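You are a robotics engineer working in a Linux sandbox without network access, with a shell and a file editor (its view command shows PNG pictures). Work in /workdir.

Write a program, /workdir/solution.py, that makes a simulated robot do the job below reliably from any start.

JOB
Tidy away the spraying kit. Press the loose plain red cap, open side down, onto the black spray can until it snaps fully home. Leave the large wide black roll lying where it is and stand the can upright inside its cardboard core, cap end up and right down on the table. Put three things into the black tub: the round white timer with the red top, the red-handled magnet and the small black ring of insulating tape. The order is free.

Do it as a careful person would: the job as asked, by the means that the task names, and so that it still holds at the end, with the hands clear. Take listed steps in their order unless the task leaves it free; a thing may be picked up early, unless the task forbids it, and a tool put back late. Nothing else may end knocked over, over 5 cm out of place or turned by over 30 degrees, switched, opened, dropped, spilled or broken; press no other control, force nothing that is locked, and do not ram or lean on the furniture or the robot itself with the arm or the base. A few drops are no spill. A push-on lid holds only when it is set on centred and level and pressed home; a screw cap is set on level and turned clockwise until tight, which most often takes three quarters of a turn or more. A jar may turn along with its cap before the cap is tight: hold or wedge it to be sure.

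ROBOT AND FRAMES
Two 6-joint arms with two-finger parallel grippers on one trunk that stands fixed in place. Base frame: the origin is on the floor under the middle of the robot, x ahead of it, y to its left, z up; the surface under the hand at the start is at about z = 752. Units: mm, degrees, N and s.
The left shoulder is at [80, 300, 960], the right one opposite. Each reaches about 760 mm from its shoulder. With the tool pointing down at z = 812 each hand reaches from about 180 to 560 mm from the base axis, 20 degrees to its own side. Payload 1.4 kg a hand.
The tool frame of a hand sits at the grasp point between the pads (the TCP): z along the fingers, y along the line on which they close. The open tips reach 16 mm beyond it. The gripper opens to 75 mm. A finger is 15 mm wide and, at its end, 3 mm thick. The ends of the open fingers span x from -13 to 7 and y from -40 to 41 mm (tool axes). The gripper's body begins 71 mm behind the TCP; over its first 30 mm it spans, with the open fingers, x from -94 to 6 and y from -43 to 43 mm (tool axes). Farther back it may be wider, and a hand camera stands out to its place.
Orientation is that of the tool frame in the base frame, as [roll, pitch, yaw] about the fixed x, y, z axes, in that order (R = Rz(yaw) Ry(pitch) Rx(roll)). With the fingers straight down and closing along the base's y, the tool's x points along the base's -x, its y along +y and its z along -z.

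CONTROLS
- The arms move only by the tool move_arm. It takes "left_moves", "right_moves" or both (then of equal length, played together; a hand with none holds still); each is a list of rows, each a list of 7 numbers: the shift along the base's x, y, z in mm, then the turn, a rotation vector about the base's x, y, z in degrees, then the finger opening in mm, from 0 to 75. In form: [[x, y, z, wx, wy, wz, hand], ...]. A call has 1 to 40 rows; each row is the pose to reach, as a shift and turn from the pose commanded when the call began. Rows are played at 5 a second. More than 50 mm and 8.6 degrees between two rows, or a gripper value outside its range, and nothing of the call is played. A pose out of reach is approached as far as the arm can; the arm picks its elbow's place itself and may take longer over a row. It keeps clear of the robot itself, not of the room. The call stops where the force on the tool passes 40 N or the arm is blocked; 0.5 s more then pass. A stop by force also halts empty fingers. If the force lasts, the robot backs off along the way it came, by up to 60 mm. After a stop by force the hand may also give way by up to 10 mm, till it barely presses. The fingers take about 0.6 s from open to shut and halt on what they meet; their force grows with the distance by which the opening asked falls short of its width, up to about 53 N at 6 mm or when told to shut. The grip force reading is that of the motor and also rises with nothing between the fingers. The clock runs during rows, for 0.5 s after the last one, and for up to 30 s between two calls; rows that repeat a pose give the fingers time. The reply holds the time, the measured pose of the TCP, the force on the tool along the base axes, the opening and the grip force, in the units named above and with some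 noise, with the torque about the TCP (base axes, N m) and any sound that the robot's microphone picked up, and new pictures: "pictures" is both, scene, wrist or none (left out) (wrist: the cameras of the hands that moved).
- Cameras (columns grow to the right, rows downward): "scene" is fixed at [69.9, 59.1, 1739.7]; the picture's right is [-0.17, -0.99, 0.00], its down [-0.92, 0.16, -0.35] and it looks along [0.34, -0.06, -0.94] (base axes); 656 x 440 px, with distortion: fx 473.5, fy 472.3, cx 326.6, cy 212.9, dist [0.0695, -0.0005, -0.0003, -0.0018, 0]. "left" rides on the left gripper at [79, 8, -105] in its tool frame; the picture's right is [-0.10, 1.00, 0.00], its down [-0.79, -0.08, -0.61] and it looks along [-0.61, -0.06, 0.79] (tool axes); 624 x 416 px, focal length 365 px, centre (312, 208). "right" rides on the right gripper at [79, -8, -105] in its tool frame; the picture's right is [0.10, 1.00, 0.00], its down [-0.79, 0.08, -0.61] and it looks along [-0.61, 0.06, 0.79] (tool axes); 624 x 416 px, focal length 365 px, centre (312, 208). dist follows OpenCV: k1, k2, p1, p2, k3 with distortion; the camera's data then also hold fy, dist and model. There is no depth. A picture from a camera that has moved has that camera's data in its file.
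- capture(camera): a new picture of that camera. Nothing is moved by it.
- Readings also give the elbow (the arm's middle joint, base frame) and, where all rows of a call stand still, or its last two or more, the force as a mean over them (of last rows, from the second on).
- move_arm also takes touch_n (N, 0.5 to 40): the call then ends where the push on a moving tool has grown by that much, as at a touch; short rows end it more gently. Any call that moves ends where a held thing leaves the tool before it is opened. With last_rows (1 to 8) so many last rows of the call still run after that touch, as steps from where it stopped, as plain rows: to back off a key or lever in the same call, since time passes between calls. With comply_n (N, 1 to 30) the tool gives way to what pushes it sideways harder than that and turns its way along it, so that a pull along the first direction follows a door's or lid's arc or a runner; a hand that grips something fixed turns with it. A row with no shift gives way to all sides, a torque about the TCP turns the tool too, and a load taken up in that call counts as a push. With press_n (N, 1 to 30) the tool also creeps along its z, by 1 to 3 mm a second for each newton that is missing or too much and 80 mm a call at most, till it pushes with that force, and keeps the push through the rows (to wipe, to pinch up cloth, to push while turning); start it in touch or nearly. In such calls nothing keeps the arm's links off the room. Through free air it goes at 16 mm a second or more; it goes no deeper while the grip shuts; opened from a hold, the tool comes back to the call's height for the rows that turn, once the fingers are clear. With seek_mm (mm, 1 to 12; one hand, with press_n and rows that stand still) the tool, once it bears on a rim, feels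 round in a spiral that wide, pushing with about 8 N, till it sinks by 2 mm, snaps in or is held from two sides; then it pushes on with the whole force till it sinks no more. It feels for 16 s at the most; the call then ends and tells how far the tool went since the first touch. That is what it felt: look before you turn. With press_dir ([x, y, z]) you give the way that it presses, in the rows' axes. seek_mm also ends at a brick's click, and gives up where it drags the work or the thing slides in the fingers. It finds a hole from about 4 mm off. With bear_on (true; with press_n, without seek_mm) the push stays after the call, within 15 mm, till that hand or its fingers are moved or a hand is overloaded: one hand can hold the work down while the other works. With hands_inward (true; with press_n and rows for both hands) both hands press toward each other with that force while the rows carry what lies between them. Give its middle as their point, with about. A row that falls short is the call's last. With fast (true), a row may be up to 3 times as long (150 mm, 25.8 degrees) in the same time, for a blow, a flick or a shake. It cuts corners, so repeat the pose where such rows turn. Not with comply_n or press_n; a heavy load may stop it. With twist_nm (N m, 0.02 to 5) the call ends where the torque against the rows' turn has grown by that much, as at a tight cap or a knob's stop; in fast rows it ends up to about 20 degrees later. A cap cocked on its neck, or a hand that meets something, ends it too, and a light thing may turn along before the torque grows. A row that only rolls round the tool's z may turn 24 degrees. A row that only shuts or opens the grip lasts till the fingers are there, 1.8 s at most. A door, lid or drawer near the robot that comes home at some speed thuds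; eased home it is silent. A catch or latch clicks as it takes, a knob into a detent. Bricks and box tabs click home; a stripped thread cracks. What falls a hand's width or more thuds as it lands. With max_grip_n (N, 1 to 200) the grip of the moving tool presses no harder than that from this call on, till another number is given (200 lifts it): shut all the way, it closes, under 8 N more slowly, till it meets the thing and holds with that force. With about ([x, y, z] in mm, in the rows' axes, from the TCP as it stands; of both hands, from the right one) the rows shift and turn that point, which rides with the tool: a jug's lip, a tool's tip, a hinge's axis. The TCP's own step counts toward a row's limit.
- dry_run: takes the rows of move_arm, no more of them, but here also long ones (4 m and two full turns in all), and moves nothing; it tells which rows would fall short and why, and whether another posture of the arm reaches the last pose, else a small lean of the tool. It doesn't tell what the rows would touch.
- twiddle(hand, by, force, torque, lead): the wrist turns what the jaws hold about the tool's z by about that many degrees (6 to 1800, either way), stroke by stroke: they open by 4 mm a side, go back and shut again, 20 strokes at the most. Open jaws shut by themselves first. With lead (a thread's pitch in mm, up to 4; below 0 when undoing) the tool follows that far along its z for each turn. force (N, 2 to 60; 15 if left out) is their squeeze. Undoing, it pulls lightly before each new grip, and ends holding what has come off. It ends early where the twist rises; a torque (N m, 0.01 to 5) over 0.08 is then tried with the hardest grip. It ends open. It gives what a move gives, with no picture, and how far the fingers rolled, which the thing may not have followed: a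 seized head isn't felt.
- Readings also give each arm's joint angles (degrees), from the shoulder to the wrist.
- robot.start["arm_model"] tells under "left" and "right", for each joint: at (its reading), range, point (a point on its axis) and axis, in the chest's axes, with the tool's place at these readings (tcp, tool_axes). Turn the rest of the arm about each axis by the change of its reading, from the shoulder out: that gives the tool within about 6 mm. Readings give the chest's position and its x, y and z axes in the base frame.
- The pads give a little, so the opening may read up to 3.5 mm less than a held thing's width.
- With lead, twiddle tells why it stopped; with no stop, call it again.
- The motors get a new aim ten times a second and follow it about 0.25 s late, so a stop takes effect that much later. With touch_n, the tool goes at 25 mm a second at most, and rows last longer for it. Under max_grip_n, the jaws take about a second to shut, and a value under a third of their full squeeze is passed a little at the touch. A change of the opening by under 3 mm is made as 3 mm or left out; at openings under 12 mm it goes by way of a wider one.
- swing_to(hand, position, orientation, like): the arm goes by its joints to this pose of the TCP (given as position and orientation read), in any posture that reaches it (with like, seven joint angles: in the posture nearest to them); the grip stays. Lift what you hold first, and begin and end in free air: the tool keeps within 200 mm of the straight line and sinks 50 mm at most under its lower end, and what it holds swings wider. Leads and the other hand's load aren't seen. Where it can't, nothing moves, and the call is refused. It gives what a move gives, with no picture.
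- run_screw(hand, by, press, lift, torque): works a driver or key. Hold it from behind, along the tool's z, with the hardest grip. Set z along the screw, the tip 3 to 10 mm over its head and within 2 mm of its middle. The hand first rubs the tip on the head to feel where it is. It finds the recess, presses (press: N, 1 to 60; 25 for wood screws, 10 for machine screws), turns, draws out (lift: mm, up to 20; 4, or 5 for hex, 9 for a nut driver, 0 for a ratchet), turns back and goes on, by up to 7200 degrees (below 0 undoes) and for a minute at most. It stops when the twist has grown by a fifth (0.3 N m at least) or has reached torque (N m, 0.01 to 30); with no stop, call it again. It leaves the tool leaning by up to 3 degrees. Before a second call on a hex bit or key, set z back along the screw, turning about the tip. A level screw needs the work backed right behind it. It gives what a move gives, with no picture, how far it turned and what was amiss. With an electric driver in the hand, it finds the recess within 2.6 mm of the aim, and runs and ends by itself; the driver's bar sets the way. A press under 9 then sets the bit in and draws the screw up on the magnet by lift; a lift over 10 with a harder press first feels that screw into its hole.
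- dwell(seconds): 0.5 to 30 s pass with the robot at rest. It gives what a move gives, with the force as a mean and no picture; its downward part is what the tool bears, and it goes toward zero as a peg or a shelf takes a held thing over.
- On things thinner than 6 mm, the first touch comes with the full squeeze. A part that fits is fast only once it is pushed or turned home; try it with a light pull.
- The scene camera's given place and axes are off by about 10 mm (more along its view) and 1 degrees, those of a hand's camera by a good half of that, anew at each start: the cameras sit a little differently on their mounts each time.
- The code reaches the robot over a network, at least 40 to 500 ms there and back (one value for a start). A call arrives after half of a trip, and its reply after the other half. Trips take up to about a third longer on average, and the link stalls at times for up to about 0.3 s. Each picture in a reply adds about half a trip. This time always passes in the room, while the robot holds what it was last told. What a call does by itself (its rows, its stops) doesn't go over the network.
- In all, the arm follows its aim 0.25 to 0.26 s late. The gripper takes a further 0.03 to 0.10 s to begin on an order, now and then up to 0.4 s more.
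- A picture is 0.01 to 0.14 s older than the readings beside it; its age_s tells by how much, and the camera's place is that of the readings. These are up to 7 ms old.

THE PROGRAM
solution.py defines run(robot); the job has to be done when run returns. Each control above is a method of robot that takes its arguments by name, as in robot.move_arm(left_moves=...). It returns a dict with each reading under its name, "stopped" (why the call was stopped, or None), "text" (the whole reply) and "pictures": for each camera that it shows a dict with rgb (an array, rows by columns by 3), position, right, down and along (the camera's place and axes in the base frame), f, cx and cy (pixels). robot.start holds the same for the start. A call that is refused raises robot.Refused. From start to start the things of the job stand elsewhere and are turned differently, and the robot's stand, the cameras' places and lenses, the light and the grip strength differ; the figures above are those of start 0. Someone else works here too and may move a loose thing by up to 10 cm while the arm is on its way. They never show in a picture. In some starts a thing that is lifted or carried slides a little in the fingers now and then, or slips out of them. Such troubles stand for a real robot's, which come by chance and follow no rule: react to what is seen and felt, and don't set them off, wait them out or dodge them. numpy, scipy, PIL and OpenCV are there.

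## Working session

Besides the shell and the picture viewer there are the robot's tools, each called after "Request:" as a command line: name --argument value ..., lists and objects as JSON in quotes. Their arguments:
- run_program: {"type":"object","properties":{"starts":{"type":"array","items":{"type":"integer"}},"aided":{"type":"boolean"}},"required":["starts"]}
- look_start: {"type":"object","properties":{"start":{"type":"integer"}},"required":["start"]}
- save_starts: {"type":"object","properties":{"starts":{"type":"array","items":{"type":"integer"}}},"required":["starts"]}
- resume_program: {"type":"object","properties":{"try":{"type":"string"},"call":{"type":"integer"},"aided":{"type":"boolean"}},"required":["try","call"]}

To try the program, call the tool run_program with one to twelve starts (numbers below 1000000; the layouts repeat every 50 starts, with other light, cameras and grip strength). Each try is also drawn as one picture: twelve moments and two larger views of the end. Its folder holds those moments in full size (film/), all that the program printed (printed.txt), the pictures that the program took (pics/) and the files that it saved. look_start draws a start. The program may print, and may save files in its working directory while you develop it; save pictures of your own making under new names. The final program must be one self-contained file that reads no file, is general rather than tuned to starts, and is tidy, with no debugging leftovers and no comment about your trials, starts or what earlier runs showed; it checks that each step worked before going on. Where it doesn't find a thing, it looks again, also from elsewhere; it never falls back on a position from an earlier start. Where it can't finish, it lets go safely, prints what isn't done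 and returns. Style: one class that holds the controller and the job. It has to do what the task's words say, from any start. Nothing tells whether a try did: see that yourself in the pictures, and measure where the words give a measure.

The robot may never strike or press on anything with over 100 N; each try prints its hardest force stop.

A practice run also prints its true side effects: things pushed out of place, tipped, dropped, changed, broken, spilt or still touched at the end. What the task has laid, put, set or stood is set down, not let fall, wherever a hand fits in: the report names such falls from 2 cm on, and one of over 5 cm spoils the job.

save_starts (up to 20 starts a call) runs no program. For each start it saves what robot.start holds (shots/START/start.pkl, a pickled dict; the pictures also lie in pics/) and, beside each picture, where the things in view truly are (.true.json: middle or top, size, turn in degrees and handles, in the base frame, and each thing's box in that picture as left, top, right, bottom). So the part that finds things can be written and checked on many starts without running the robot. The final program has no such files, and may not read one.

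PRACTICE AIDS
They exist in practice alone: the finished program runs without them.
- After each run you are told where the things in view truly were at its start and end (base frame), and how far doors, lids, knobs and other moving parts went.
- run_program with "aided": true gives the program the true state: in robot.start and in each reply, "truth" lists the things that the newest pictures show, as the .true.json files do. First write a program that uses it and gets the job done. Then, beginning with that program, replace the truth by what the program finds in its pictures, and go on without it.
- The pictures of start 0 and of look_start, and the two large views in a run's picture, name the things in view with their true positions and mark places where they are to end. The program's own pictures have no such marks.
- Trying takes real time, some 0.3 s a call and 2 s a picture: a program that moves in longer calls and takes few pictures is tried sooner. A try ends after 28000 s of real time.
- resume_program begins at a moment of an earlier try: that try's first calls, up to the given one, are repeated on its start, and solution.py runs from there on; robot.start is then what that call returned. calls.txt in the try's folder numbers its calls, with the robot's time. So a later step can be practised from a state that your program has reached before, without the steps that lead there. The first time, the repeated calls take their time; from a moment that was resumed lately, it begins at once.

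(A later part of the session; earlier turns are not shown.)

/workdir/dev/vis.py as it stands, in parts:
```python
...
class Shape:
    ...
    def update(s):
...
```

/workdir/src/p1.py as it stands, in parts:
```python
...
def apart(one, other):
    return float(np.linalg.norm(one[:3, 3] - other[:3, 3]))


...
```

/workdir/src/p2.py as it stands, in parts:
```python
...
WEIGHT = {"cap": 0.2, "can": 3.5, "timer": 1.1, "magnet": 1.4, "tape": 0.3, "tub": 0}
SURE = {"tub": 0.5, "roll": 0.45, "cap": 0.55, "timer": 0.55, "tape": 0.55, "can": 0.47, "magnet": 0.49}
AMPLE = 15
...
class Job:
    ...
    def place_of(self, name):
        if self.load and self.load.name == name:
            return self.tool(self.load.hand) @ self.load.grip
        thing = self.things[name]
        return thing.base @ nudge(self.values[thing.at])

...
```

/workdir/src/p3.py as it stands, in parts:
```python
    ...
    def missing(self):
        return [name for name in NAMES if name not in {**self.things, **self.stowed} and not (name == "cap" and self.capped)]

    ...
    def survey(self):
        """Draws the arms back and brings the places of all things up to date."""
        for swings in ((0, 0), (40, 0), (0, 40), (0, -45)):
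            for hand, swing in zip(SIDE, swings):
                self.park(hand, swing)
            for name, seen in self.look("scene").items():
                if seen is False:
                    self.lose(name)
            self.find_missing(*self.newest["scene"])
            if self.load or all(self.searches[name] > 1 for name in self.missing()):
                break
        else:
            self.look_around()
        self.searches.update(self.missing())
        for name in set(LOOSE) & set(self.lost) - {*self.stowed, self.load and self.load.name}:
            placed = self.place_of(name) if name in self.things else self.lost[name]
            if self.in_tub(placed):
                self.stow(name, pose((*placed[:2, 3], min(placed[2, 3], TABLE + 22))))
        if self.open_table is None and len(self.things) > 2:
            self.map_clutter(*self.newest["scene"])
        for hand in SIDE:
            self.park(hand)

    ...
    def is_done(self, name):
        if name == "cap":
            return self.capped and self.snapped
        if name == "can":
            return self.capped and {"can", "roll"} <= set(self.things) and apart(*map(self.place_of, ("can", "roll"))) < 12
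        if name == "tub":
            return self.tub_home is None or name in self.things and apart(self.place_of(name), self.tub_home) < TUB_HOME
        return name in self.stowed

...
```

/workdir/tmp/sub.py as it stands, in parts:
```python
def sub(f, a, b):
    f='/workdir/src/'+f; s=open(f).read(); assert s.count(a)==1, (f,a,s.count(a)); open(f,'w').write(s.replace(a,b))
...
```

```bash
cd /workdir; python - <<'E'
import sys; sys.path.insert(0,'tmp')
from sub import *
sub('p3.py','''            return self.capped and {"can", "roll"} <= set(self.things) and apart(*map(self.place_of, ("can", "roll"))) < 12
''','''            roll = self.place_of("roll") if "roll" in self.things else self.lost.get("roll")
            return self.capped and name in self.things and roll is not None and apart(self.place_of(name), roll) < 12
''')
sub('p3.py','''        self.searches.update(self.missing())
''','''        self.searches.update(self.missing())
        if "can" in self.missing() and not self.snapped:
            self.capped = False
''')
sub('p2.py','"roll": 0.45,','"roll": 0.49,')
E
./build.sh src/dbg.py; export OPENBLAS_NUM_THREADS=1; cd tmp
(timeout 560 python t_flow.py "[1,4,6,32,17]" > f1.txt 2>&1 &) ; timeout 560 python t_flow.py "[35,36,37,38,39]" > f2.txt 2>&1; sleep 15; cat f1.txt f2.txt
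```

```text
Traceback (most recent call last):
  File "/workdir/tmp/t_flow.py", line 24, in <module>
    for s in eval(sys.argv[1]): flow(s)
                                ~~~~^^^
  File "/workdir/tmp/t_flow.py", line 21, in flow
    if not J.next_step(): break
           ~~~~~~~~~~~^^
  File "/workdir/solution.py", line 1698, in next_step
    self.slide(plan)
    ~~~~~~~~~~^^^^^^
  File "/workdir/tmp/t_flow.py", line 17, in slide
    out.append('SLIDE %s%.0f%s %.0fmm e%.0f %.0f'%(p.hand[0],tl(p),'c'*int(p.grasp.cost>0.06*tl(p)+1),apart(p.end,J.place_of('tub')),ease,p.score)); lanes.append(top(J,[(p.lane[:,:3],(0,180,180))]))
                                                                                                                                                                  ~~~^^^^^^^^^^^^^^^^^^^^^^^^^^^^^^^^
  File "/workdir/tmp/top.py", line 17, in top
    for p in px(pts): cv2.circle(im,tuple(p.tolist()),0,c,1)
                      ~~~~~~~~~~^^^^^^^^^^^^^^^^^^^^^^^^^^^^
cv2.error: OpenCV(4.12.0) :-1: error: (-5:Bad argument) in function 'circle'
> Overload resolution failed:
>  - Can't parse 'center'. Expected sequence length 2, got 3
>  - Can't parse 'center'. Expected sequence length 2, got 3
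```

```bash
cd /workdir/tmp; export OPENBLAS_NUM_THREADS=1; sed -i 's/top(J,\[(p.lane\[:,:3\]/top(J,[(p.lane.reshape(-1,4)[:,:3]/' t_flow.py; cat f1.txt f2.txt | tail -5; pkill -f t_flow.py; 
(timeout 570 python t_flow.py "[1,4,6,32,17]" > f1.txt 2>&1 &) ; timeout 570 python t_flow.py "[35,36,37,38,39]" > f2.txt 2>&1; while pgrep -f t_flow.py >/dev/null; do sleep 3; done; cat f1.txt f2.txt
```

```text
cv2.error: OpenCV(4.12.0) :-1: error: (-5:Bad argument) in function 'circle'
> Overload resolution failed:
>  - Can't parse 'center'. Expected sequence length 2, got 3
>  - Can't parse 'center'. Expected sequence length 2, got 3

1 cap r30 9, tim~ l45 12, SLIDE l70 223mm e18 -11, mag r55 7, tap l35 6, tim l35 12, SLIDE l65 213mm e22 1, can r60 13 LEFT [] 77s
4 cap r30 9, tim~ l55 12, SLIDE l65 212mm e25 -7, mag~ r25 6, mag l20 10, tap l30 5, tim l40 10, SLIDE l55 202mm e22 2, can r50 13 LEFT [] 91s
6 cap r35 8, tim~ l35 13, SLIDE l70 193mm e15 -15, mag~ r30 6, mag l45 10, tap l30 6, tim l35 11, SLIDE l65 183mm e20 -3, can r50 13 LEFT [] 76s
32 cap r25 11, tim~ l25 13, SLIDE l55 188mm e23 -6, mag~ r30 7, mag l35 11, tap l25 7, tim l30 12, SLIDE l55 178mm e33 2, can r35 14 LEFT [] 89s
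17 cap l20 12, SLIDE l21 26mm e38 3, mag~ r20 -1, mag l30 3 [[40  0] g18/12 sw0 D551], tap l40 1 [[-24   0] g17/5 sw36 D610], tim l45 6, can r40 14 LEFT [] 90s
35 cap r25 11, SLIDE l55 186mm e25 -6, mag~ r30 5, mag l20 9, tap l30 5, tim l40 4, SLIDE l50 176mm e24 2, can r25 15 LEFT [] 114s
36 cap r15 13, SLIDE r50 156mm e21 -5, mag r40 7, tap r30 4, tim~ l55 6, tim r30 9, SLIDE r50 146mm e31 2, can r50 13 LEFT [] 84s
37 cap l15 13, SLIDE l55 154mm e24 -4, mag~ r20 8, mag l30 11, tap l25 7, tim l30 11, SLIDE l55 144mm e23 2, can r35 14 LEFT [] 88s
38 cap l15 13, mag l25 11, tap l10 6, tim l20 11, can l25 15 LEFT [] 31s
39 cap l25 11, SLIDE l41 147mm e22 -3, mag r55 7, tap l30 4, tim l35 9, SLIDE l41 137mm e30 3, can r45 14 LEFT [] 63s
```

```bash
cd /workdir; cp solution.py sol_016.py; cd tmp; export OPENBLAS_NUM_THREADS=1; nohup python t_find.py ALL new > find_new.txt 2>&1 &
```

```text
(no output)
```

Request:
run_program --starts '[35,36,37,38,39,28,30,34,184,205,128,67]'

```text
start 35: the program ran to its end; ended at 524 s after 269 calls; force stops 0; side effects: none; picture: runs/019_start35/film.png
truly, at the start (base frame, mm): spray can middle [453.0, -28.0, 839.0], turned -105.0 degrees; work table middle [735.0, 350.0, 375.0], turned -90.0 degrees; insulating tape middle [317.0, 185.0, 759.0], turned -178.0 degrees; plastic tub middle [729.0, -8.0, 792.0], turned 170.0 degrees; pick-up magnet middle [433.0, -323.0, 785.0], turned 109.0 degrees; kitchen timer middle [644.0, 170.0, 767.0], turned 152.0 degrees; marker pen middle [325.0, -320.0, 759.0], turned -70.0 degrees; duct tape middle [503.0, -206.0, 774.0], turned -90.0 degrees; heaped strip middle [488.0, 401.0, 758.0], turned -58.0 degrees; heaped strip middle [522.0, 355.0, 756.0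], turned -54.0 degrees; heaped strip middle [528.0, 359.0, 758.0], turned -36.0 degrees; heaped strip middle [515.0, 381.0, 756.0], turned -30.0 degrees; heaped strip middle [528.0, 376.0, 760.0], turned -15.0 degrees; heaped strip middle [523.0, 370.0, 751.0], turned -52.0 degrees; heaped strip middle [532.0, 365.0, 756.0], turned 56.0 degrees; heaped strip middle [525.0, 378.0, 752.0], turned -43.0 degrees
truly, at the end (base frame, mm): spray can middle [503.0, -206.0, 839.0], turned -128.0 degrees; work table middle [735.0, 350.0, 375.0], turned -90.0 degrees; insulating tape middle [750.0, -7.0, 763.0], turned -149.0 degrees; plastic tub middle [723.0, 1.0, 792.0], turned 169.0 degrees; pick-up magnet middle [682.0, 1.0, 789.0], turned 173.0 degrees; kitchen timer middle [753.0, -2.0, 790.0], turned 117.0 degrees; lid middle [503.0, -206.0, 923.0], turned -148.0 degrees; marker pen middle [325.0, -320.0, 759.0], turned -70.0 degrees; coating rack middle [365.0, 612.0, 1156.0], turned 2.0 degrees; duct tape middle [503.0, -206.0, 774.0], turned -90.0 degrees; heaped strip middle [488.0, 401.0, 758.0], turned -58.0 degrees; heaped strip middle [483.0, 449.0, 771.0], turned -74.0 degrees; heaped strip middle [491.0, 444.0, 773.0], turned -74.0 degrees; heaped strip middle [493.0, 441.0, 771.0], turned -73.0 degrees; heaped strip middle [489.0, 447.0, 768.0], turned -77.0 degrees; heaped strip middle [504.0, 425.0, 766.0], turned -13.0 degrees
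truly, parts that move: dial turns from 0 (shut) to 355 (open) degrees: 0 at the start, 0 to 0 on the way, 0 at the end; digital scale tare button slides from 0 (shut) to 2 (open) mm: -0 at the start, -0 to -0 on the way, -0 at the end
not done: []

start 36: the program ran to its end; ended at 508 s after 311 calls; force stops 0; side effects: none; picture: runs/019_start36/film.png
truly, at the start (base frame, mm): spray can middle [336.0, -95.0, 839.0], turned -89.0 degrees; work table middle [735.0, 300.0, 375.0], turned -90.0 degrees; insulating tape middle [339.0, 110.0, 759.0], turned -82.0 degrees; plastic tub middle [736.0, -54.0, 792.0], turned -91.0 degrees; pick-up magnet middle [492.0, -243.0, 785.0], turned 19.0 degrees; kitchen timer middle [707.0, 106.0, 767.0], turned 137.0 degrees; marker pen middle [325.0, -370.0, 759.0], turned -70.0 degrees; heaped strip middle [488.0, 351.0, 758.0], turned -58.0 degrees; heaped strip middle [491.0, 394.0, 773.0], turned -74.0 degrees; heaped strip middle [483.0, 399.0, 771.0], turned -74.0 degrees; heaped strip middle [493.0, 391.0, 771.0], turned -73.0 degrees; heaped strip middle [489.0, 397.0, 768.0], turned -77.0 degrees; heaped strip middle [504.0, 375.0, 766.0], turned -13.0 degrees; heaped strip middle [498.0, 361.0, 753.0], turned -24.0 degrees; heaped strip middle [467.0, 397.0, 753.0], turned -85.0 degrees; heaped strip middle [515.0, 331.0, 756.0], turned -30.0 degrees
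truly, at the end (base frame, mm): spray can middle [680.0, -240.0, 839.0], turned -121.0 degrees; work table middle [735.0, 300.0, 375.0], turned -90.0 degrees; plastic tub middle [722.0, -53.0, 792.0], turned -88.0 degrees; pick-up magnet middle [723.0, -10.0, 789.0], turned 11.0 degrees; kitchen timer middle [724.0, -83.0, 790.0], turned 88.0 degrees; marker pen middle [325.0, -370.0, 759.0], turned -70.0 degrees; coating rack middle [365.0, 562.0, 1156.0], turned 2.0 degrees; heaped strip middle [483.0, 399.0, 771.0], turned -74.0 degrees; heaped strip middle [491.0, 394.0, 773.0], turned -74.0 degrees; heaped strip middle [488.0, 351.0, 758.0], turned -58.0 degrees; heaped strip middle [465.0, 421.0, 756.0], turned -86.0 degrees; heaped strip middle [504.0, 375.0, 766.0], turned -13.0 degrees; heaped strip middle [497.0, 405.0, 761.0], turned -43.0 degrees; heaped strip middle [481.0, 426.0, 755.0], turned -96.0 degrees; heaped strip middle [515.0, 331.0, 756.0], turned -30.0 degrees; heaped strip middle [522.0, 305.0, 756.0], turned -54.0 degrees
truly, parts that move: dial turns from 0 (shut) to 355 (open) degrees: 0 at the start, 0 to 0.1 on the way, 0 at the end; digital scale tare button slides from 0 (shut) to 2 (open) mm: -0 at the start, -0 to -0 on the way, -0 at the end
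the tub is no longer where it was; looking again
the tub is no longer where it was; looking again
the tub is no longer where it was; looking again
the magnet has slipped from the fingers; looking again
not done: []

start 37: the program ran to its end; ended at 399 s after 235 calls; force stops 0; side effects: none; picture: runs/019_start37/film.png
truly, at the start (base frame, mm): spray can middle [317.0, 115.0, 839.0], turned -171.0 degrees; work table middle [735.0, 500.0, 375.0], turned -90.0 degrees; insulating tape middle [339.0, 305.0, 759.0], turned -94.0 degrees; plastic tub middle [748.0, 160.0, 792.0], turned 81.0 degrees; pick-up magnet middle [503.0, -235.0, 785.0], turned -109.0 degrees; kitchen timer middle [552.0, 341.0, 767.0], turned -66.0 degrees; lid middle [420.0, 220.0, 776.0], turned -90.0 degrees; dial middle [552.0, 341.0, 798.0], turned to 0.0 degrees (shut 0.0, open 355.0); marker pen middle [325.0, -170.0, 759.0], turned -70.0 degrees; heaped strip middle [582.0, 424.0, 755.0], turned 1.0 degrees; heaped strip middle [578.0, 435.0, 756.0], turned -38.0 degrees; heaped strip middle [581.0, 442.0, 755.0], turned -48.0 degrees; heaped strip middle [594.0, 439.0, 760.0], turned -53.0 degrees; heaped strip middle [522.0, 505.0, 756.0], turned -54.0 degrees; heaped strip middle [528.0, 509.0, 758.0], turned -36.0 degrees; heaped strip middle [582.0, 468.0, 751.0], turned -21.0 degrees
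truly, at the end (base frame, mm): spray can middle [531.0, -34.0, 839.0], turned 161.0 degrees; work table middle [735.0, 500.0, 375.0], turned -90.0 degrees; insulating tape middle [744.0, 181.0, 763.0], turned -98.0 degrees; plastic tub middle [740.0, 153.0, 792.0], turned 81.0 degrees; pick-up magnet middle [743.0, 114.0, 789.0], turned -76.0 degrees; kitchen timer middle [747.0, 179.0, 790.0], turned -105.0 degrees; marker pen middle [325.0, -170.0, 759.0], turned -70.0 degrees; lid middle [531.0, -34.0, 923.0], turned -142.0 degrees; heaped strip middle [522.0, 505.0, 756.0], turned -54.0 degrees; heaped strip middle [488.0, 551.0, 758.0], turned -58.0 degrees; heaped strip middle [528.0, 509.0, 758.0], turned -36.0 degrees
truly, parts that move: dial turns from 0 (shut) to 355 (open) degrees: 0 at the start, 0 to 0.1 on the way, 0.1 at the end; digital scale tare button slides from 0 (shut) to 2 (open) mm: -0 at the start, -0 to -0 on the way, -0 at the end
not done: []

start 38: the program ran to its end; ended at 299 s after 169 calls; force stops 0; side effects: none; picture: runs/019_start38/film.png
truly, at the start (base frame, mm): spray can middle [300.0, 181.0, 839.0], turned -94.0 degrees; work table middle [272.0, 838.0, 375.0], turned -45.0 degrees; insulating tape middle [228.0, 525.0, 759.0], turned 44.0 degrees; plastic tub middle [472.0, 485.0, 792.0], turned -29.0 degrees; pick-up magnet middle [456.0, 176.0, 785.0], turned -42.0 degrees; kitchen timer middle [408.0, 675.0, 767.0], turned 145.0 degrees; duct tape middle [552.0, 323.0, 774.0], turned -45.0 degrees; lid middle [247.0, 417.0, 776.0], turned -45.0 degrees; marker pen middle [456.0, 74.0, 759.0], turned -25.0 degrees; reject tub middle [732.0, 258.0, 775.0], turned -49.0 degrees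; dial middle [408.0, 675.0, 798.0], turned to 0.0 degrees (shut 0.0, open 355.0); top-up tub middle [721.0, 509.0, 775.0], turned -47.0 degrees; heaped strip middle [218.0, 676.0, 755.0], turned 46.0 degrees; heaped strip middle [208.0, 681.0, 756.0], turned 7.0 degrees; heaped strip middle [214.0, 683.0, 751.0], turned -15.0 degrees; heaped strip middle [216.0, 689.0, 753.0], turned 7.0 degrees
truly, at the end (base frame, mm): spray can middle [553.0, 325.0, 839.0], turned -65.0 degrees; work table middle [272.0, 838.0, 375.0], turned -45.0 degrees; insulating tape middle [448.0, 501.0, 763.0], turned 25.0 degrees; plastic tub middle [473.0, 485.0, 792.0], turned -29.0 degrees; pick-up magnet middle [505.0, 460.0, 789.0], turned 46.0 degrees; kitchen timer middle [453.0, 503.0, 790.0], turned 125.0 degrees; lid middle [553.0, 325.0, 923.0], turned -107.0 degrees; dial middle [453.0, 503.0, 821.0], turned to 0.0 degrees (shut 0.0, open 355.0); duct tape middle [552.0, 323.0, 774.0], turned -45.0 degrees; marker pen middle [456.0, 74.0, 759.0], turned -25.0 degrees
truly, parts that move: dial turns from 0 (shut) to 355 (open) degrees: 0 at the start, 0 to 0 on the way, 0 at the end; digital scale tare button slides from 0 (shut) to 2 (open) mm: -0 at the start, -0 to -0 on the way, -0 at the end
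not done: []

start 39: the program ran to its end; ended at 403 s after 242 calls; force stops 0; side effects: none; picture: runs/019_start39/film.png
truly, at the start (base frame, mm): spray can middle [388.0, -53.0, 839.0], turned -132.0 degrees; work table middle [785.0, 350.0, 375.0], turned -90.0 degrees; insulating tape middle [387.0, 155.0, 759.0], turned -19.0 degrees; plastic tub middle [699.0, 22.0, 792.0], turned -66.0 degrees; pick-up magnet middle [524.0, -182.0, 785.0], turned -117.0 degrees; kitchen timer middle [493.0, 196.0, 767.0], turned 18.0 degrees; marker pen middle [375.0, -320.0, 759.0], turned -70.0 degrees; dial middle [493.0, 196.0, 798.0], turned to 0.0 degrees (shut 0.0, open 355.0); heaped strip middle [538.0, 401.0, 758.0], turned -58.0 degrees; heaped strip middle [572.0, 355.0, 756.0], turned -54.0 degrees; heaped strip middle [565.0, 381.0, 756.0], turned -30.0 degrees; heaped strip middle [578.0, 359.0, 758.0], turned -36.0 degrees; heaped strip middle [573.0, 370.0, 751.0], turned -52.0 degrees; heaped strip middle [517.0, 447.0, 753.0], turned -85.0 degrees; heaped strip middle [578.0, 376.0, 760.0], turned -15.0 degrees; heaped strip middle [533.0, 449.0, 771.0], turned -74.0 degrees
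truly, at the end (base frame, mm): spray can middle [656.0, -201.0, 839.0], turned -160.0 degrees; work table middle [785.0, 350.0, 375.0], turned -90.0 degrees; insulating tape middle [703.0, -3.0, 763.0], turned 13.0 degrees; plastic tub middle [689.0, 22.0, 792.0], turned -66.0 degrees; pick-up magnet middle [682.0, 62.0, 789.0], turned -96.0 degrees; kitchen timer middle [699.0, -3.0, 790.0], turned 30.0 degrees; marker pen middle [375.0, -320.0, 759.0], turned -70.0 degrees; coating rack middle [415.0, 612.0, 1156.0], turned 2.0 degrees; heaped strip middle [538.0, 401.0, 758.0], turned -58.0 degrees; heaped strip middle [533.0, 449.0, 771.0], turned -74.0 degrees; heaped strip middle [541.0, 444.0, 773.0], turned -74.0 degrees; heaped strip middle [539.0, 447.0, 768.0], turned -77.0 degrees; heaped strip middle [517.0, 462.0, 754.0], turned -87.0 degrees; heaped strip middle [515.0, 471.0, 756.0], turned -86.0 degrees; heaped strip middle [554.0, 425.0, 766.0], turned -13.0 degrees; heaped strip middle [550.0, 435.0, 764.0], turned -45.0 degrees
truly, parts that move: dial turns from 0 (shut) to 355 (open) degrees: 0 at the start, 0 to 0 on the way, 0 at the end
the can is no longer where it was; looking again
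not done: []

start 28: the program ran to its end; ended at 291 s after 190 calls; force stops 0; side effects: none; picture: runs/019_start28/film.png
truly, at the start (base frame, mm): spray can middle [236.0, -194.0, 839.0], turned -120.0 degrees; work table middle [767.0, -202.0, 375.0], turned -135.0 degrees; insulating tape middle [420.0, -120.0, 759.0], turned 149.0 degrees; plastic tub middle [429.0, -373.0, 792.0], turned 13.0 degrees; pick-up magnet middle [100.0, -569.0, 785.0], turned -23.0 degrees; kitchen timer middle [569.0, -228.0, 767.0], turned -41.0 degrees; lid middle [346.0, -177.0, 776.0], turned -135.0 degrees; dial middle [569.0, -228.0, 798.0], turned to 0.0 degrees (shut 0.0, open 355.0); duct tape middle [271.0, -497.0, 774.0], turned -135.0 degrees; heaped strip middle [605.0, -147.0, 755.0], turned -44.0 degrees; heaped strip middle [610.0, -137.0, 756.0], turned -83.0 degrees; heaped strip middle [613.0, -143.0, 751.0], turned -105.0 degrees; heaped strip middle [618.0, -145.0, 753.0], turned -83.0 degrees; heaped strip middle [643.0, -179.0, 756.0], turned -97.0 degrees; heaped strip middle [625.0, -145.0, 760.0], turned -98.0 degrees; heaped strip middle [617.0, -134.0, 755.0], turned -93.0 degrees
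truly, at the end (base frame, mm): spray can middle [272.0, -498.0, 839.0], turned 169.0 degrees; work table middle [767.0, -202.0, 375.0], turned -135.0 degrees; insulating tape middle [453.0, -370.0, 763.0], turned 67.0 degrees; plastic tub middle [433.0, -374.0, 792.0], turned 14.0 degrees; pick-up magnet middle [395.0, -391.0, 789.0], turned 42.0 degrees; kitchen timer middle [461.0, -370.0, 790.0], turned -70.0 degrees; lid middle [272.0, -498.0, 923.0], turned 132.0 degrees; dial middle [461.0, -370.0, 821.0], turned to 0.0 degrees (shut 0.0, open 355.0); duct tape middle [271.0, -497.0, 774.0], turned -135.0 degrees
truly, parts that move: dial turns from 0 (shut) to 355 (open) degrees: 0 at the start, 0 to 0 on the way, 0 at the end; digital scale tare button slides from 0 (shut) to 2 (open) mm: -0 at the start, -0 to -0 on the way, -0 at the end
not done: []

start 30: the program ran to its end; ended at 565 s after 333 calls; force stops 0; side effects: none; picture: runs/019_start30/film.png
truly, at the start (base frame, mm): spray can middle [435.0, -74.0, 839.0], turned -118.0 degrees; work table middle [785.0, 400.0, 375.0], turned -90.0 degrees; insulating tape middle [496.0, 245.0, 759.0], turned -66.0 degrees; plastic tub middle [722.0, 1.0, 792.0], turned 101.0 degrees; pick-up magnet middle [483.0, -191.0, 785.0], turned 72.0 degrees; kitchen timer middle [657.0, 240.0, 767.0], turned 174.0 degrees; marker pen middle [375.0, -270.0, 759.0], turned -70.0 degrees; lid middle [470.0, 120.0, 776.0], turned -90.0 degrees; heaped strip middle [572.0, 405.0, 756.0], turned -54.0 degrees; heaped strip middle [538.0, 451.0, 758.0], turned -58.0 degrees; heaped strip middle [578.0, 409.0, 758.0], turned -36.0 degrees; heaped strip middle [565.0, 431.0, 756.0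], turned -30.0 degrees; heaped strip middle [573.0, 420.0, 751.0], turned -52.0 degrees; heaped strip middle [582.0, 415.0, 756.0], turned 56.0 degrees; heaped strip middle [578.0, 426.0, 760.0], turned -15.0 degrees; heaped strip middle [575.0, 428.0, 752.0], turned -43.0 degrees
truly, at the end (base frame, mm): spray can middle [718.0, -163.0, 839.0], turned -141.0 degrees; work table middle [785.0, 400.0, 375.0], turned -90.0 degrees; insulating tape middle [707.0, 34.0, 763.0], turned -53.0 degrees; plastic tub middle [710.0, 13.0, 792.0], turned 102.0 degrees; pick-up magnet middle [727.0, -26.0, 789.0], turned 72.0 degrees; kitchen timer middle [710.0, 34.0, 790.0], turned 157.0 degrees; marker pen middle [375.0, -270.0, 759.0], turned -70.0 degrees; heaped strip middle [538.0, 451.0, 758.0], turned -58.0 degrees; coating rack middle [415.0, 662.0, 1156.0], turned 2.0 degrees; heaped strip middle [533.0, 499.0, 771.0], turned -74.0 degrees; heaped strip middle [541.0, 494.0, 773.0], turned -74.0 degrees
truly, parts that move: dial turns from 0 (shut) to 355 (open) degrees: 0 at the start, 0 to 0 on the way, 0 at the end; digital scale tare button slides from 0 (shut) to 2 (open) mm: -0 at the start, -0 to -0 on the way, -0 at the end
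the timer has slipped from the fingers; looking again
the can met something on its way down; looking again
not done: []

start 34: the program ran to its end; ended at 548 s after 284 calls; force stops 0; side effects: none; picture: runs/019_start34/film.png
truly, at the start (base frame, mm): spray can middle [331.0, -59.0, 839.0], turned 146.0 degrees; work table middle [785.0, 400.0, 375.0], turned -90.0 degrees; insulating tape middle [540.0, 265.0, 759.0], turned -19.0 degrees; plastic tub middle [741.0, 56.0, 792.0], turned 140.0 degrees; pick-up magnet middle [508.0, -329.0, 785.0], turned -96.0 degrees; kitchen timer middle [550.0, 120.0, 767.0], turned -176.0 degrees; marker pen middle [375.0, -270.0, 759.0], turned -70.0 degrees; duct tape middle [515.0, -150.0, 774.0], turned -90.0 degrees; lid middle [470.0, 120.0, 776.0], turned -90.0 degrees; dial middle [550.0, 120.0, 798.0], turned to 0.0 degrees (shut 0.0, open 355.0); heaped strip middle [548.0, 461.0, 753.0], turned -24.0 degrees; heaped strip middle [576.0, 440.0, 754.0], turned -37.0 degrees; heaped strip middle [554.0, 475.0, 766.0], turned -13.0 degrees; heaped strip middle [517.0, 497.0, 753.0], turned -85.0 degrees; heaped strip middle [541.0, 494.0, 773.0], turned -74.0 degrees; heaped strip middle [543.0, 491.0, 771.0], turned -73.0 degrees
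truly, at the end (base frame, mm): spray can middle [514.0, -152.0, 839.0], turned 123.0 degrees; work table middle [785.0, 400.0, 375.0], turned -90.0 degrees; insulating tape middle [747.0, 38.0, 763.0], turned -41.0 degrees; plastic tub middle [727.0, 54.0, 792.0], turned 139.0 degrees; pick-up magnet middle [696.0, 81.0, 789.0], turned -50.0 degrees; kitchen timer middle [749.0, 37.0, 790.0], turned -102.0 degrees; lid middle [514.0, -152.0, 923.0], turned -137.0 degrees; marker pen middle [375.0, -270.0, 759.0], turned -70.0 degrees; duct tape middle [515.0, -150.0, 774.0], turned -90.0 degrees; coating rack middle [415.0, 662.0, 1156.0], turned 2.0 degrees
truly, parts that move: dial turns from 0 (shut) to 355 (open) degrees: 0 at the start, 0 to 0 on the way, 0 at the end; digital scale tare button slides from 0 (shut) to 2 (open) mm: -0 at the start, -0 to -0 on the way, -0 at the end
not done: []

start 184: the program ran to its end; ended at 623 s after 325 calls; force stops 0; side effects: none; picture: runs/019_start184/film.png
truly, at the start (base frame, mm): spray can middle [331.0, -59.0, 839.0], turned 146.0 degrees; work table middle [785.0, 400.0, 375.0], turned -90.0 degrees; insulating tape middle [540.0, 265.0, 759.0], turned -19.0 degrees; plastic tub middle [741.0, 56.0, 792.0], turned 140.0 degrees; pick-up magnet middle [508.0, -329.0, 785.0], turned -96.0 degrees; kitchen timer middle [550.0, 120.0, 767.0], turned -176.0 degrees; marker pen middle [375.0, -270.0, 759.0], turned -70.0 degrees; duct tape middle [515.0, -150.0, 774.0], turned -90.0 degrees; lid middle [470.0, 120.0, 776.0], turned -90.0 degrees; heaped strip middle [572.0, 405.0, 756.0], turned -54.0 degrees; heaped strip middle [538.0, 451.0, 758.0], turned -58.0 degrees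; heaped strip middle [578.0, 409.0, 758.0], turned -36.0 degrees; heaped strip middle [565.0, 431.0, 756.0], turned -30.0 degrees; heaped strip middle [582.0, 415.0, 756.0], turned 56.0 degrees; heaped strip middle [578.0, 426.0, 760.0], turned -15.0 degrees; heaped strip middle [575.0, 428.0, 752.0], turned -43.0 degrees
truly, at the end (base frame, mm): spray can middle [515.0, -150.0, 839.0], turned 120.0 degrees; work table middle [785.0, 400.0, 375.0], turned -90.0 degrees; insulating tape middle [750.0, 42.0, 763.0], turned -43.0 degrees; plastic tub middle [730.0, 59.0, 792.0], turned 141.0 degrees; pick-up magnet middle [703.0, 84.0, 789.0], turned -50.0 degrees; kitchen timer middle [753.0, 40.0, 790.0], turned 109.0 degrees; marker pen middle [375.0, -270.0, 759.0], turned -70.0 degrees; lid middle [515.0, -150.0, 923.0], turned -146.0 degrees; duct tape middle [515.0, -150.0, 774.0], turned -90.0 degrees; heaped strip middle [538.0, 451.0, 758.0], turned -58.0 degrees; coating rack middle [415.0, 662.0, 1156.0], turned 2.0 degrees; heaped strip middle [533.0, 499.0, 771.0], turned -74.0 degrees; heaped strip middle [541.0, 494.0, 773.0], turned -74.0 degrees; heaped strip middle [572.0, 405.0, 756.0], turned -54.0 degrees; heaped strip middle [543.0, 491.0, 771.0], turned -73.0 degrees; heaped strip middle [565.0, 431.0, 756.0], turned -30.0 degrees
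truly, parts that move: dial turns from 0 (shut) to 355 (open) degrees: 0 at the start, 0 to 0.1 on the way, 0 at the end; digital scale tare button slides from 0 (shut) to 2 (open) mm: -0 at the start, -0 to -0 on the way, -0 at the end
not done: []

start 205: the program ran to its end; ended at 463 s after 273 calls; force stops 0; side effects: none; picture: runs/019_start205/film.png
truly, at the start (base frame, mm): spray can middle [253.0, -201.0, 839.0], turned 144.0 degrees; work table middle [838.0, -202.0, 375.0], turned -135.0 degrees; insulating tape middle [521.0, -112.0, 759.0], turned 149.0 degrees; plastic tub middle [467.0, -334.0, 792.0], turned 18.0 degrees; pick-up magnet middle [136.0, -454.0, 785.0], turned 31.0 degrees; kitchen timer middle [576.0, -223.0, 767.0], turned -48.0 degrees; lid middle [417.0, -177.0, 776.0], turned -135.0 degrees; dial middle [576.0, -223.0, 798.0], turned to 0.0 degrees (shut 0.0, open 355.0); duct tape middle [386.0, -513.0, 774.0], turned -135.0 degrees; heaped strip middle [676.0, -147.0, 755.0], turned -44.0 degrees; heaped strip middle [681.0, -137.0, 756.0], turned -83.0 degrees; heaped strip middle [683.0, -143.0, 751.0], turned -105.0 degrees; spare strip middle [494.0, -616.0, 755.0], turned -138.0 degrees; heaped strip middle [689.0, -145.0, 753.0], turned -83.0 degrees; marker pen middle [74.0, -385.0, 759.0], turned -115.0 degrees; heaped strip middle [695.0, -145.0, 760.0], turned -98.0 degrees
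truly, at the end (base frame, mm): spray can middle [387.0, -514.0, 839.0], turned 86.0 degrees; work table middle [838.0, -202.0, 375.0], turned -135.0 degrees; insulating tape middle [492.0, -327.0, 763.0], turned 77.0 degrees; plastic tub middle [472.0, -333.0, 792.0], turned 20.0 degrees; pick-up magnet middle [434.0, -348.0, 789.0], turned 112.0 degrees; kitchen timer middle [495.0, -330.0, 790.0], turned -98.0 degrees; lid middle [387.0, -514.0, 923.0], turned 179.0 degrees; dial middle [495.0, -330.0, 821.0], turned to 0.0 degrees (shut 0.0, open 355.0); marker pen middle [74.0, -385.0, 759.0], turned -115.0 degrees; duct tape middle [386.0, -513.0, 774.0], turned -135.0 degrees
truly, parts that move: dial turns from 0 (shut) to 355 (open) degrees: 0 at the start, 0 to 0 on the way, 0 at the end; digital scale tare button slides from 0 (shut) to 2 (open) mm: -0 at the start, -0 to -0 on the way, -0 at the end
the magnet is no longer where it was; looking again
the magnet is no longer where it was; looking again
the magnet is no longer where it was; looking again
the right hand finds no free way; looking again
not done: []

start 128: the program ran to its end; ended at 333 s after 216 calls; force stops 0; side effects: none; picture: runs/019_start128/film.png
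truly, at the start (base frame, mm): spray can middle [236.0, -194.0, 839.0], turned -120.0 degrees; work table middle [767.0, -202.0, 375.0], turned -135.0 degrees; insulating tape middle [420.0, -120.0, 759.0], turned 149.0 degrees; plastic tub middle [429.0, -373.0, 792.0], turned 13.0 degrees; pick-up magnet middle [100.0, -569.0, 785.0], turned -23.0 degrees; kitchen timer middle [569.0, -228.0, 767.0], turned -41.0 degrees; lid middle [346.0, -177.0, 776.0], turned -135.0 degrees; dial middle [569.0, -228.0, 798.0], turned to 0.0 degrees (shut 0.0, open 355.0); duct tape middle [271.0, -497.0, 774.0], turned -135.0 degrees; heaped strip middle [605.0, -147.0, 755.0], turned -44.0 degrees; heaped strip middle [610.0, -137.0, 756.0], turned -83.0 degrees; heaped strip middle [613.0, -143.0, 751.0], turned -105.0 degrees; heaped strip middle [643.0, -179.0, 756.0], turned -97.0 degrees; heaped strip middle [625.0, -145.0, 760.0], turned -98.0 degrees; heaped strip middle [617.0, -134.0, 755.0], turned -93.0 degrees; heaped strip middle [651.0, -166.0, 751.0], turned -57.0 degrees
truly, at the end (base frame, mm): spray can middle [270.0, -497.0, 839.0], turned 166.0 degrees; work table middle [767.0, -202.0, 375.0], turned -135.0 degrees; insulating tape middle [458.0, -371.0, 763.0], turned 67.0 degrees; plastic tub middle [434.0, -373.0, 792.0], turned 14.0 degrees; pick-up magnet middle [395.0, -392.0, 789.0], turned 18.0 degrees; kitchen timer middle [467.0, -370.0, 790.0], turned -77.0 degrees; lid middle [270.0, -497.0, 923.0], turned 131.0 degrees; dial middle [467.0, -370.0, 821.0], turned to 0.0 degrees (shut 0.0, open 355.0); duct tape middle [271.0, -497.0, 774.0], turned -135.0 degrees
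truly, parts that move: dial turns from 0 (shut) to 355 (open) degrees: 0 at the start, 0 to 0 on the way, 0 at the end; digital scale tare button slides from 0 (shut) to 2 (open) mm: -0 at the start, -0 to -0 on the way, -0 at the end
the can has slid in the fingers; looking again
not done: []

start 67: the program ran to its end; ended at 735 s after 330 calls; force stops 0; side effects: none; picture: runs/019_start67/film.png
truly, at the start (base frame, mm): spray can middle [401.0, 4.0, 839.0], turned 68.0 degrees; work table middle [785.0, 450.0, 375.0], turned -90.0 degrees; insulating tape middle [406.0, 323.0, 759.0], turned -29.0 degrees; plastic tub middle [631.0, 74.0, 792.0], turned -179.0 degrees; pick-up magnet middle [490.0, -265.0, 785.0], turned -154.0 degrees; kitchen timer middle [659.0, 243.0, 767.0], turned 158.0 degrees; marker pen middle [375.0, -220.0, 759.0], turned -70.0 degrees; lid middle [470.0, 170.0, 776.0], turned -90.0 degrees; heaped strip middle [572.0, 455.0, 756.0], turned -54.0 degrees; heaped strip middle [578.0, 459.0, 758.0], turned -36.0 degrees; heaped strip middle [538.0, 501.0, 758.0], turned -58.0 degrees; heaped strip middle [628.0, 385.0, 756.0], turned -38.0 degrees; heaped strip middle [632.0, 374.0, 755.0], turned 1.0 degrees; dial middle [659.0, 243.0, 798.0], turned to 0.0 degrees (shut 0.0, open 355.0); heaped strip middle [631.0, 392.0, 755.0], turned -48.0 degrees; heaped strip middle [575.0, 478.0, 752.0], turned -43.0 degrees
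truly, at the end (base frame, mm): spray can middle [624.0, -77.0, 839.0], turned 48.0 degrees; work table middle [785.0, 450.0, 375.0], turned -90.0 degrees; insulating tape middle [651.0, 73.0, 763.0], turned -126.0 degrees; plastic tub middle [619.0, 75.0, 792.0], turned -180.0 degrees; pick-up magnet middle [579.0, 78.0, 789.0], turned -96.0 degrees; kitchen timer middle [649.0, 72.0, 790.0], turned 86.0 degrees; marker pen middle [375.0, -220.0, 759.0], turned -70.0 degrees
truly, parts that move: dial turns from 0 (shut) to 355 (open) degrees: 0 at the start, 0 to 0.1 on the way, 0.1 at the end; digital scale tare button slides from 0 (shut) to 2 (open) mm: -0 at the start, -0 to -0 on the way, -0 at the end
the left hand finds no free way; looking again
the timer is no longer where it was; looking again
not done: []
```

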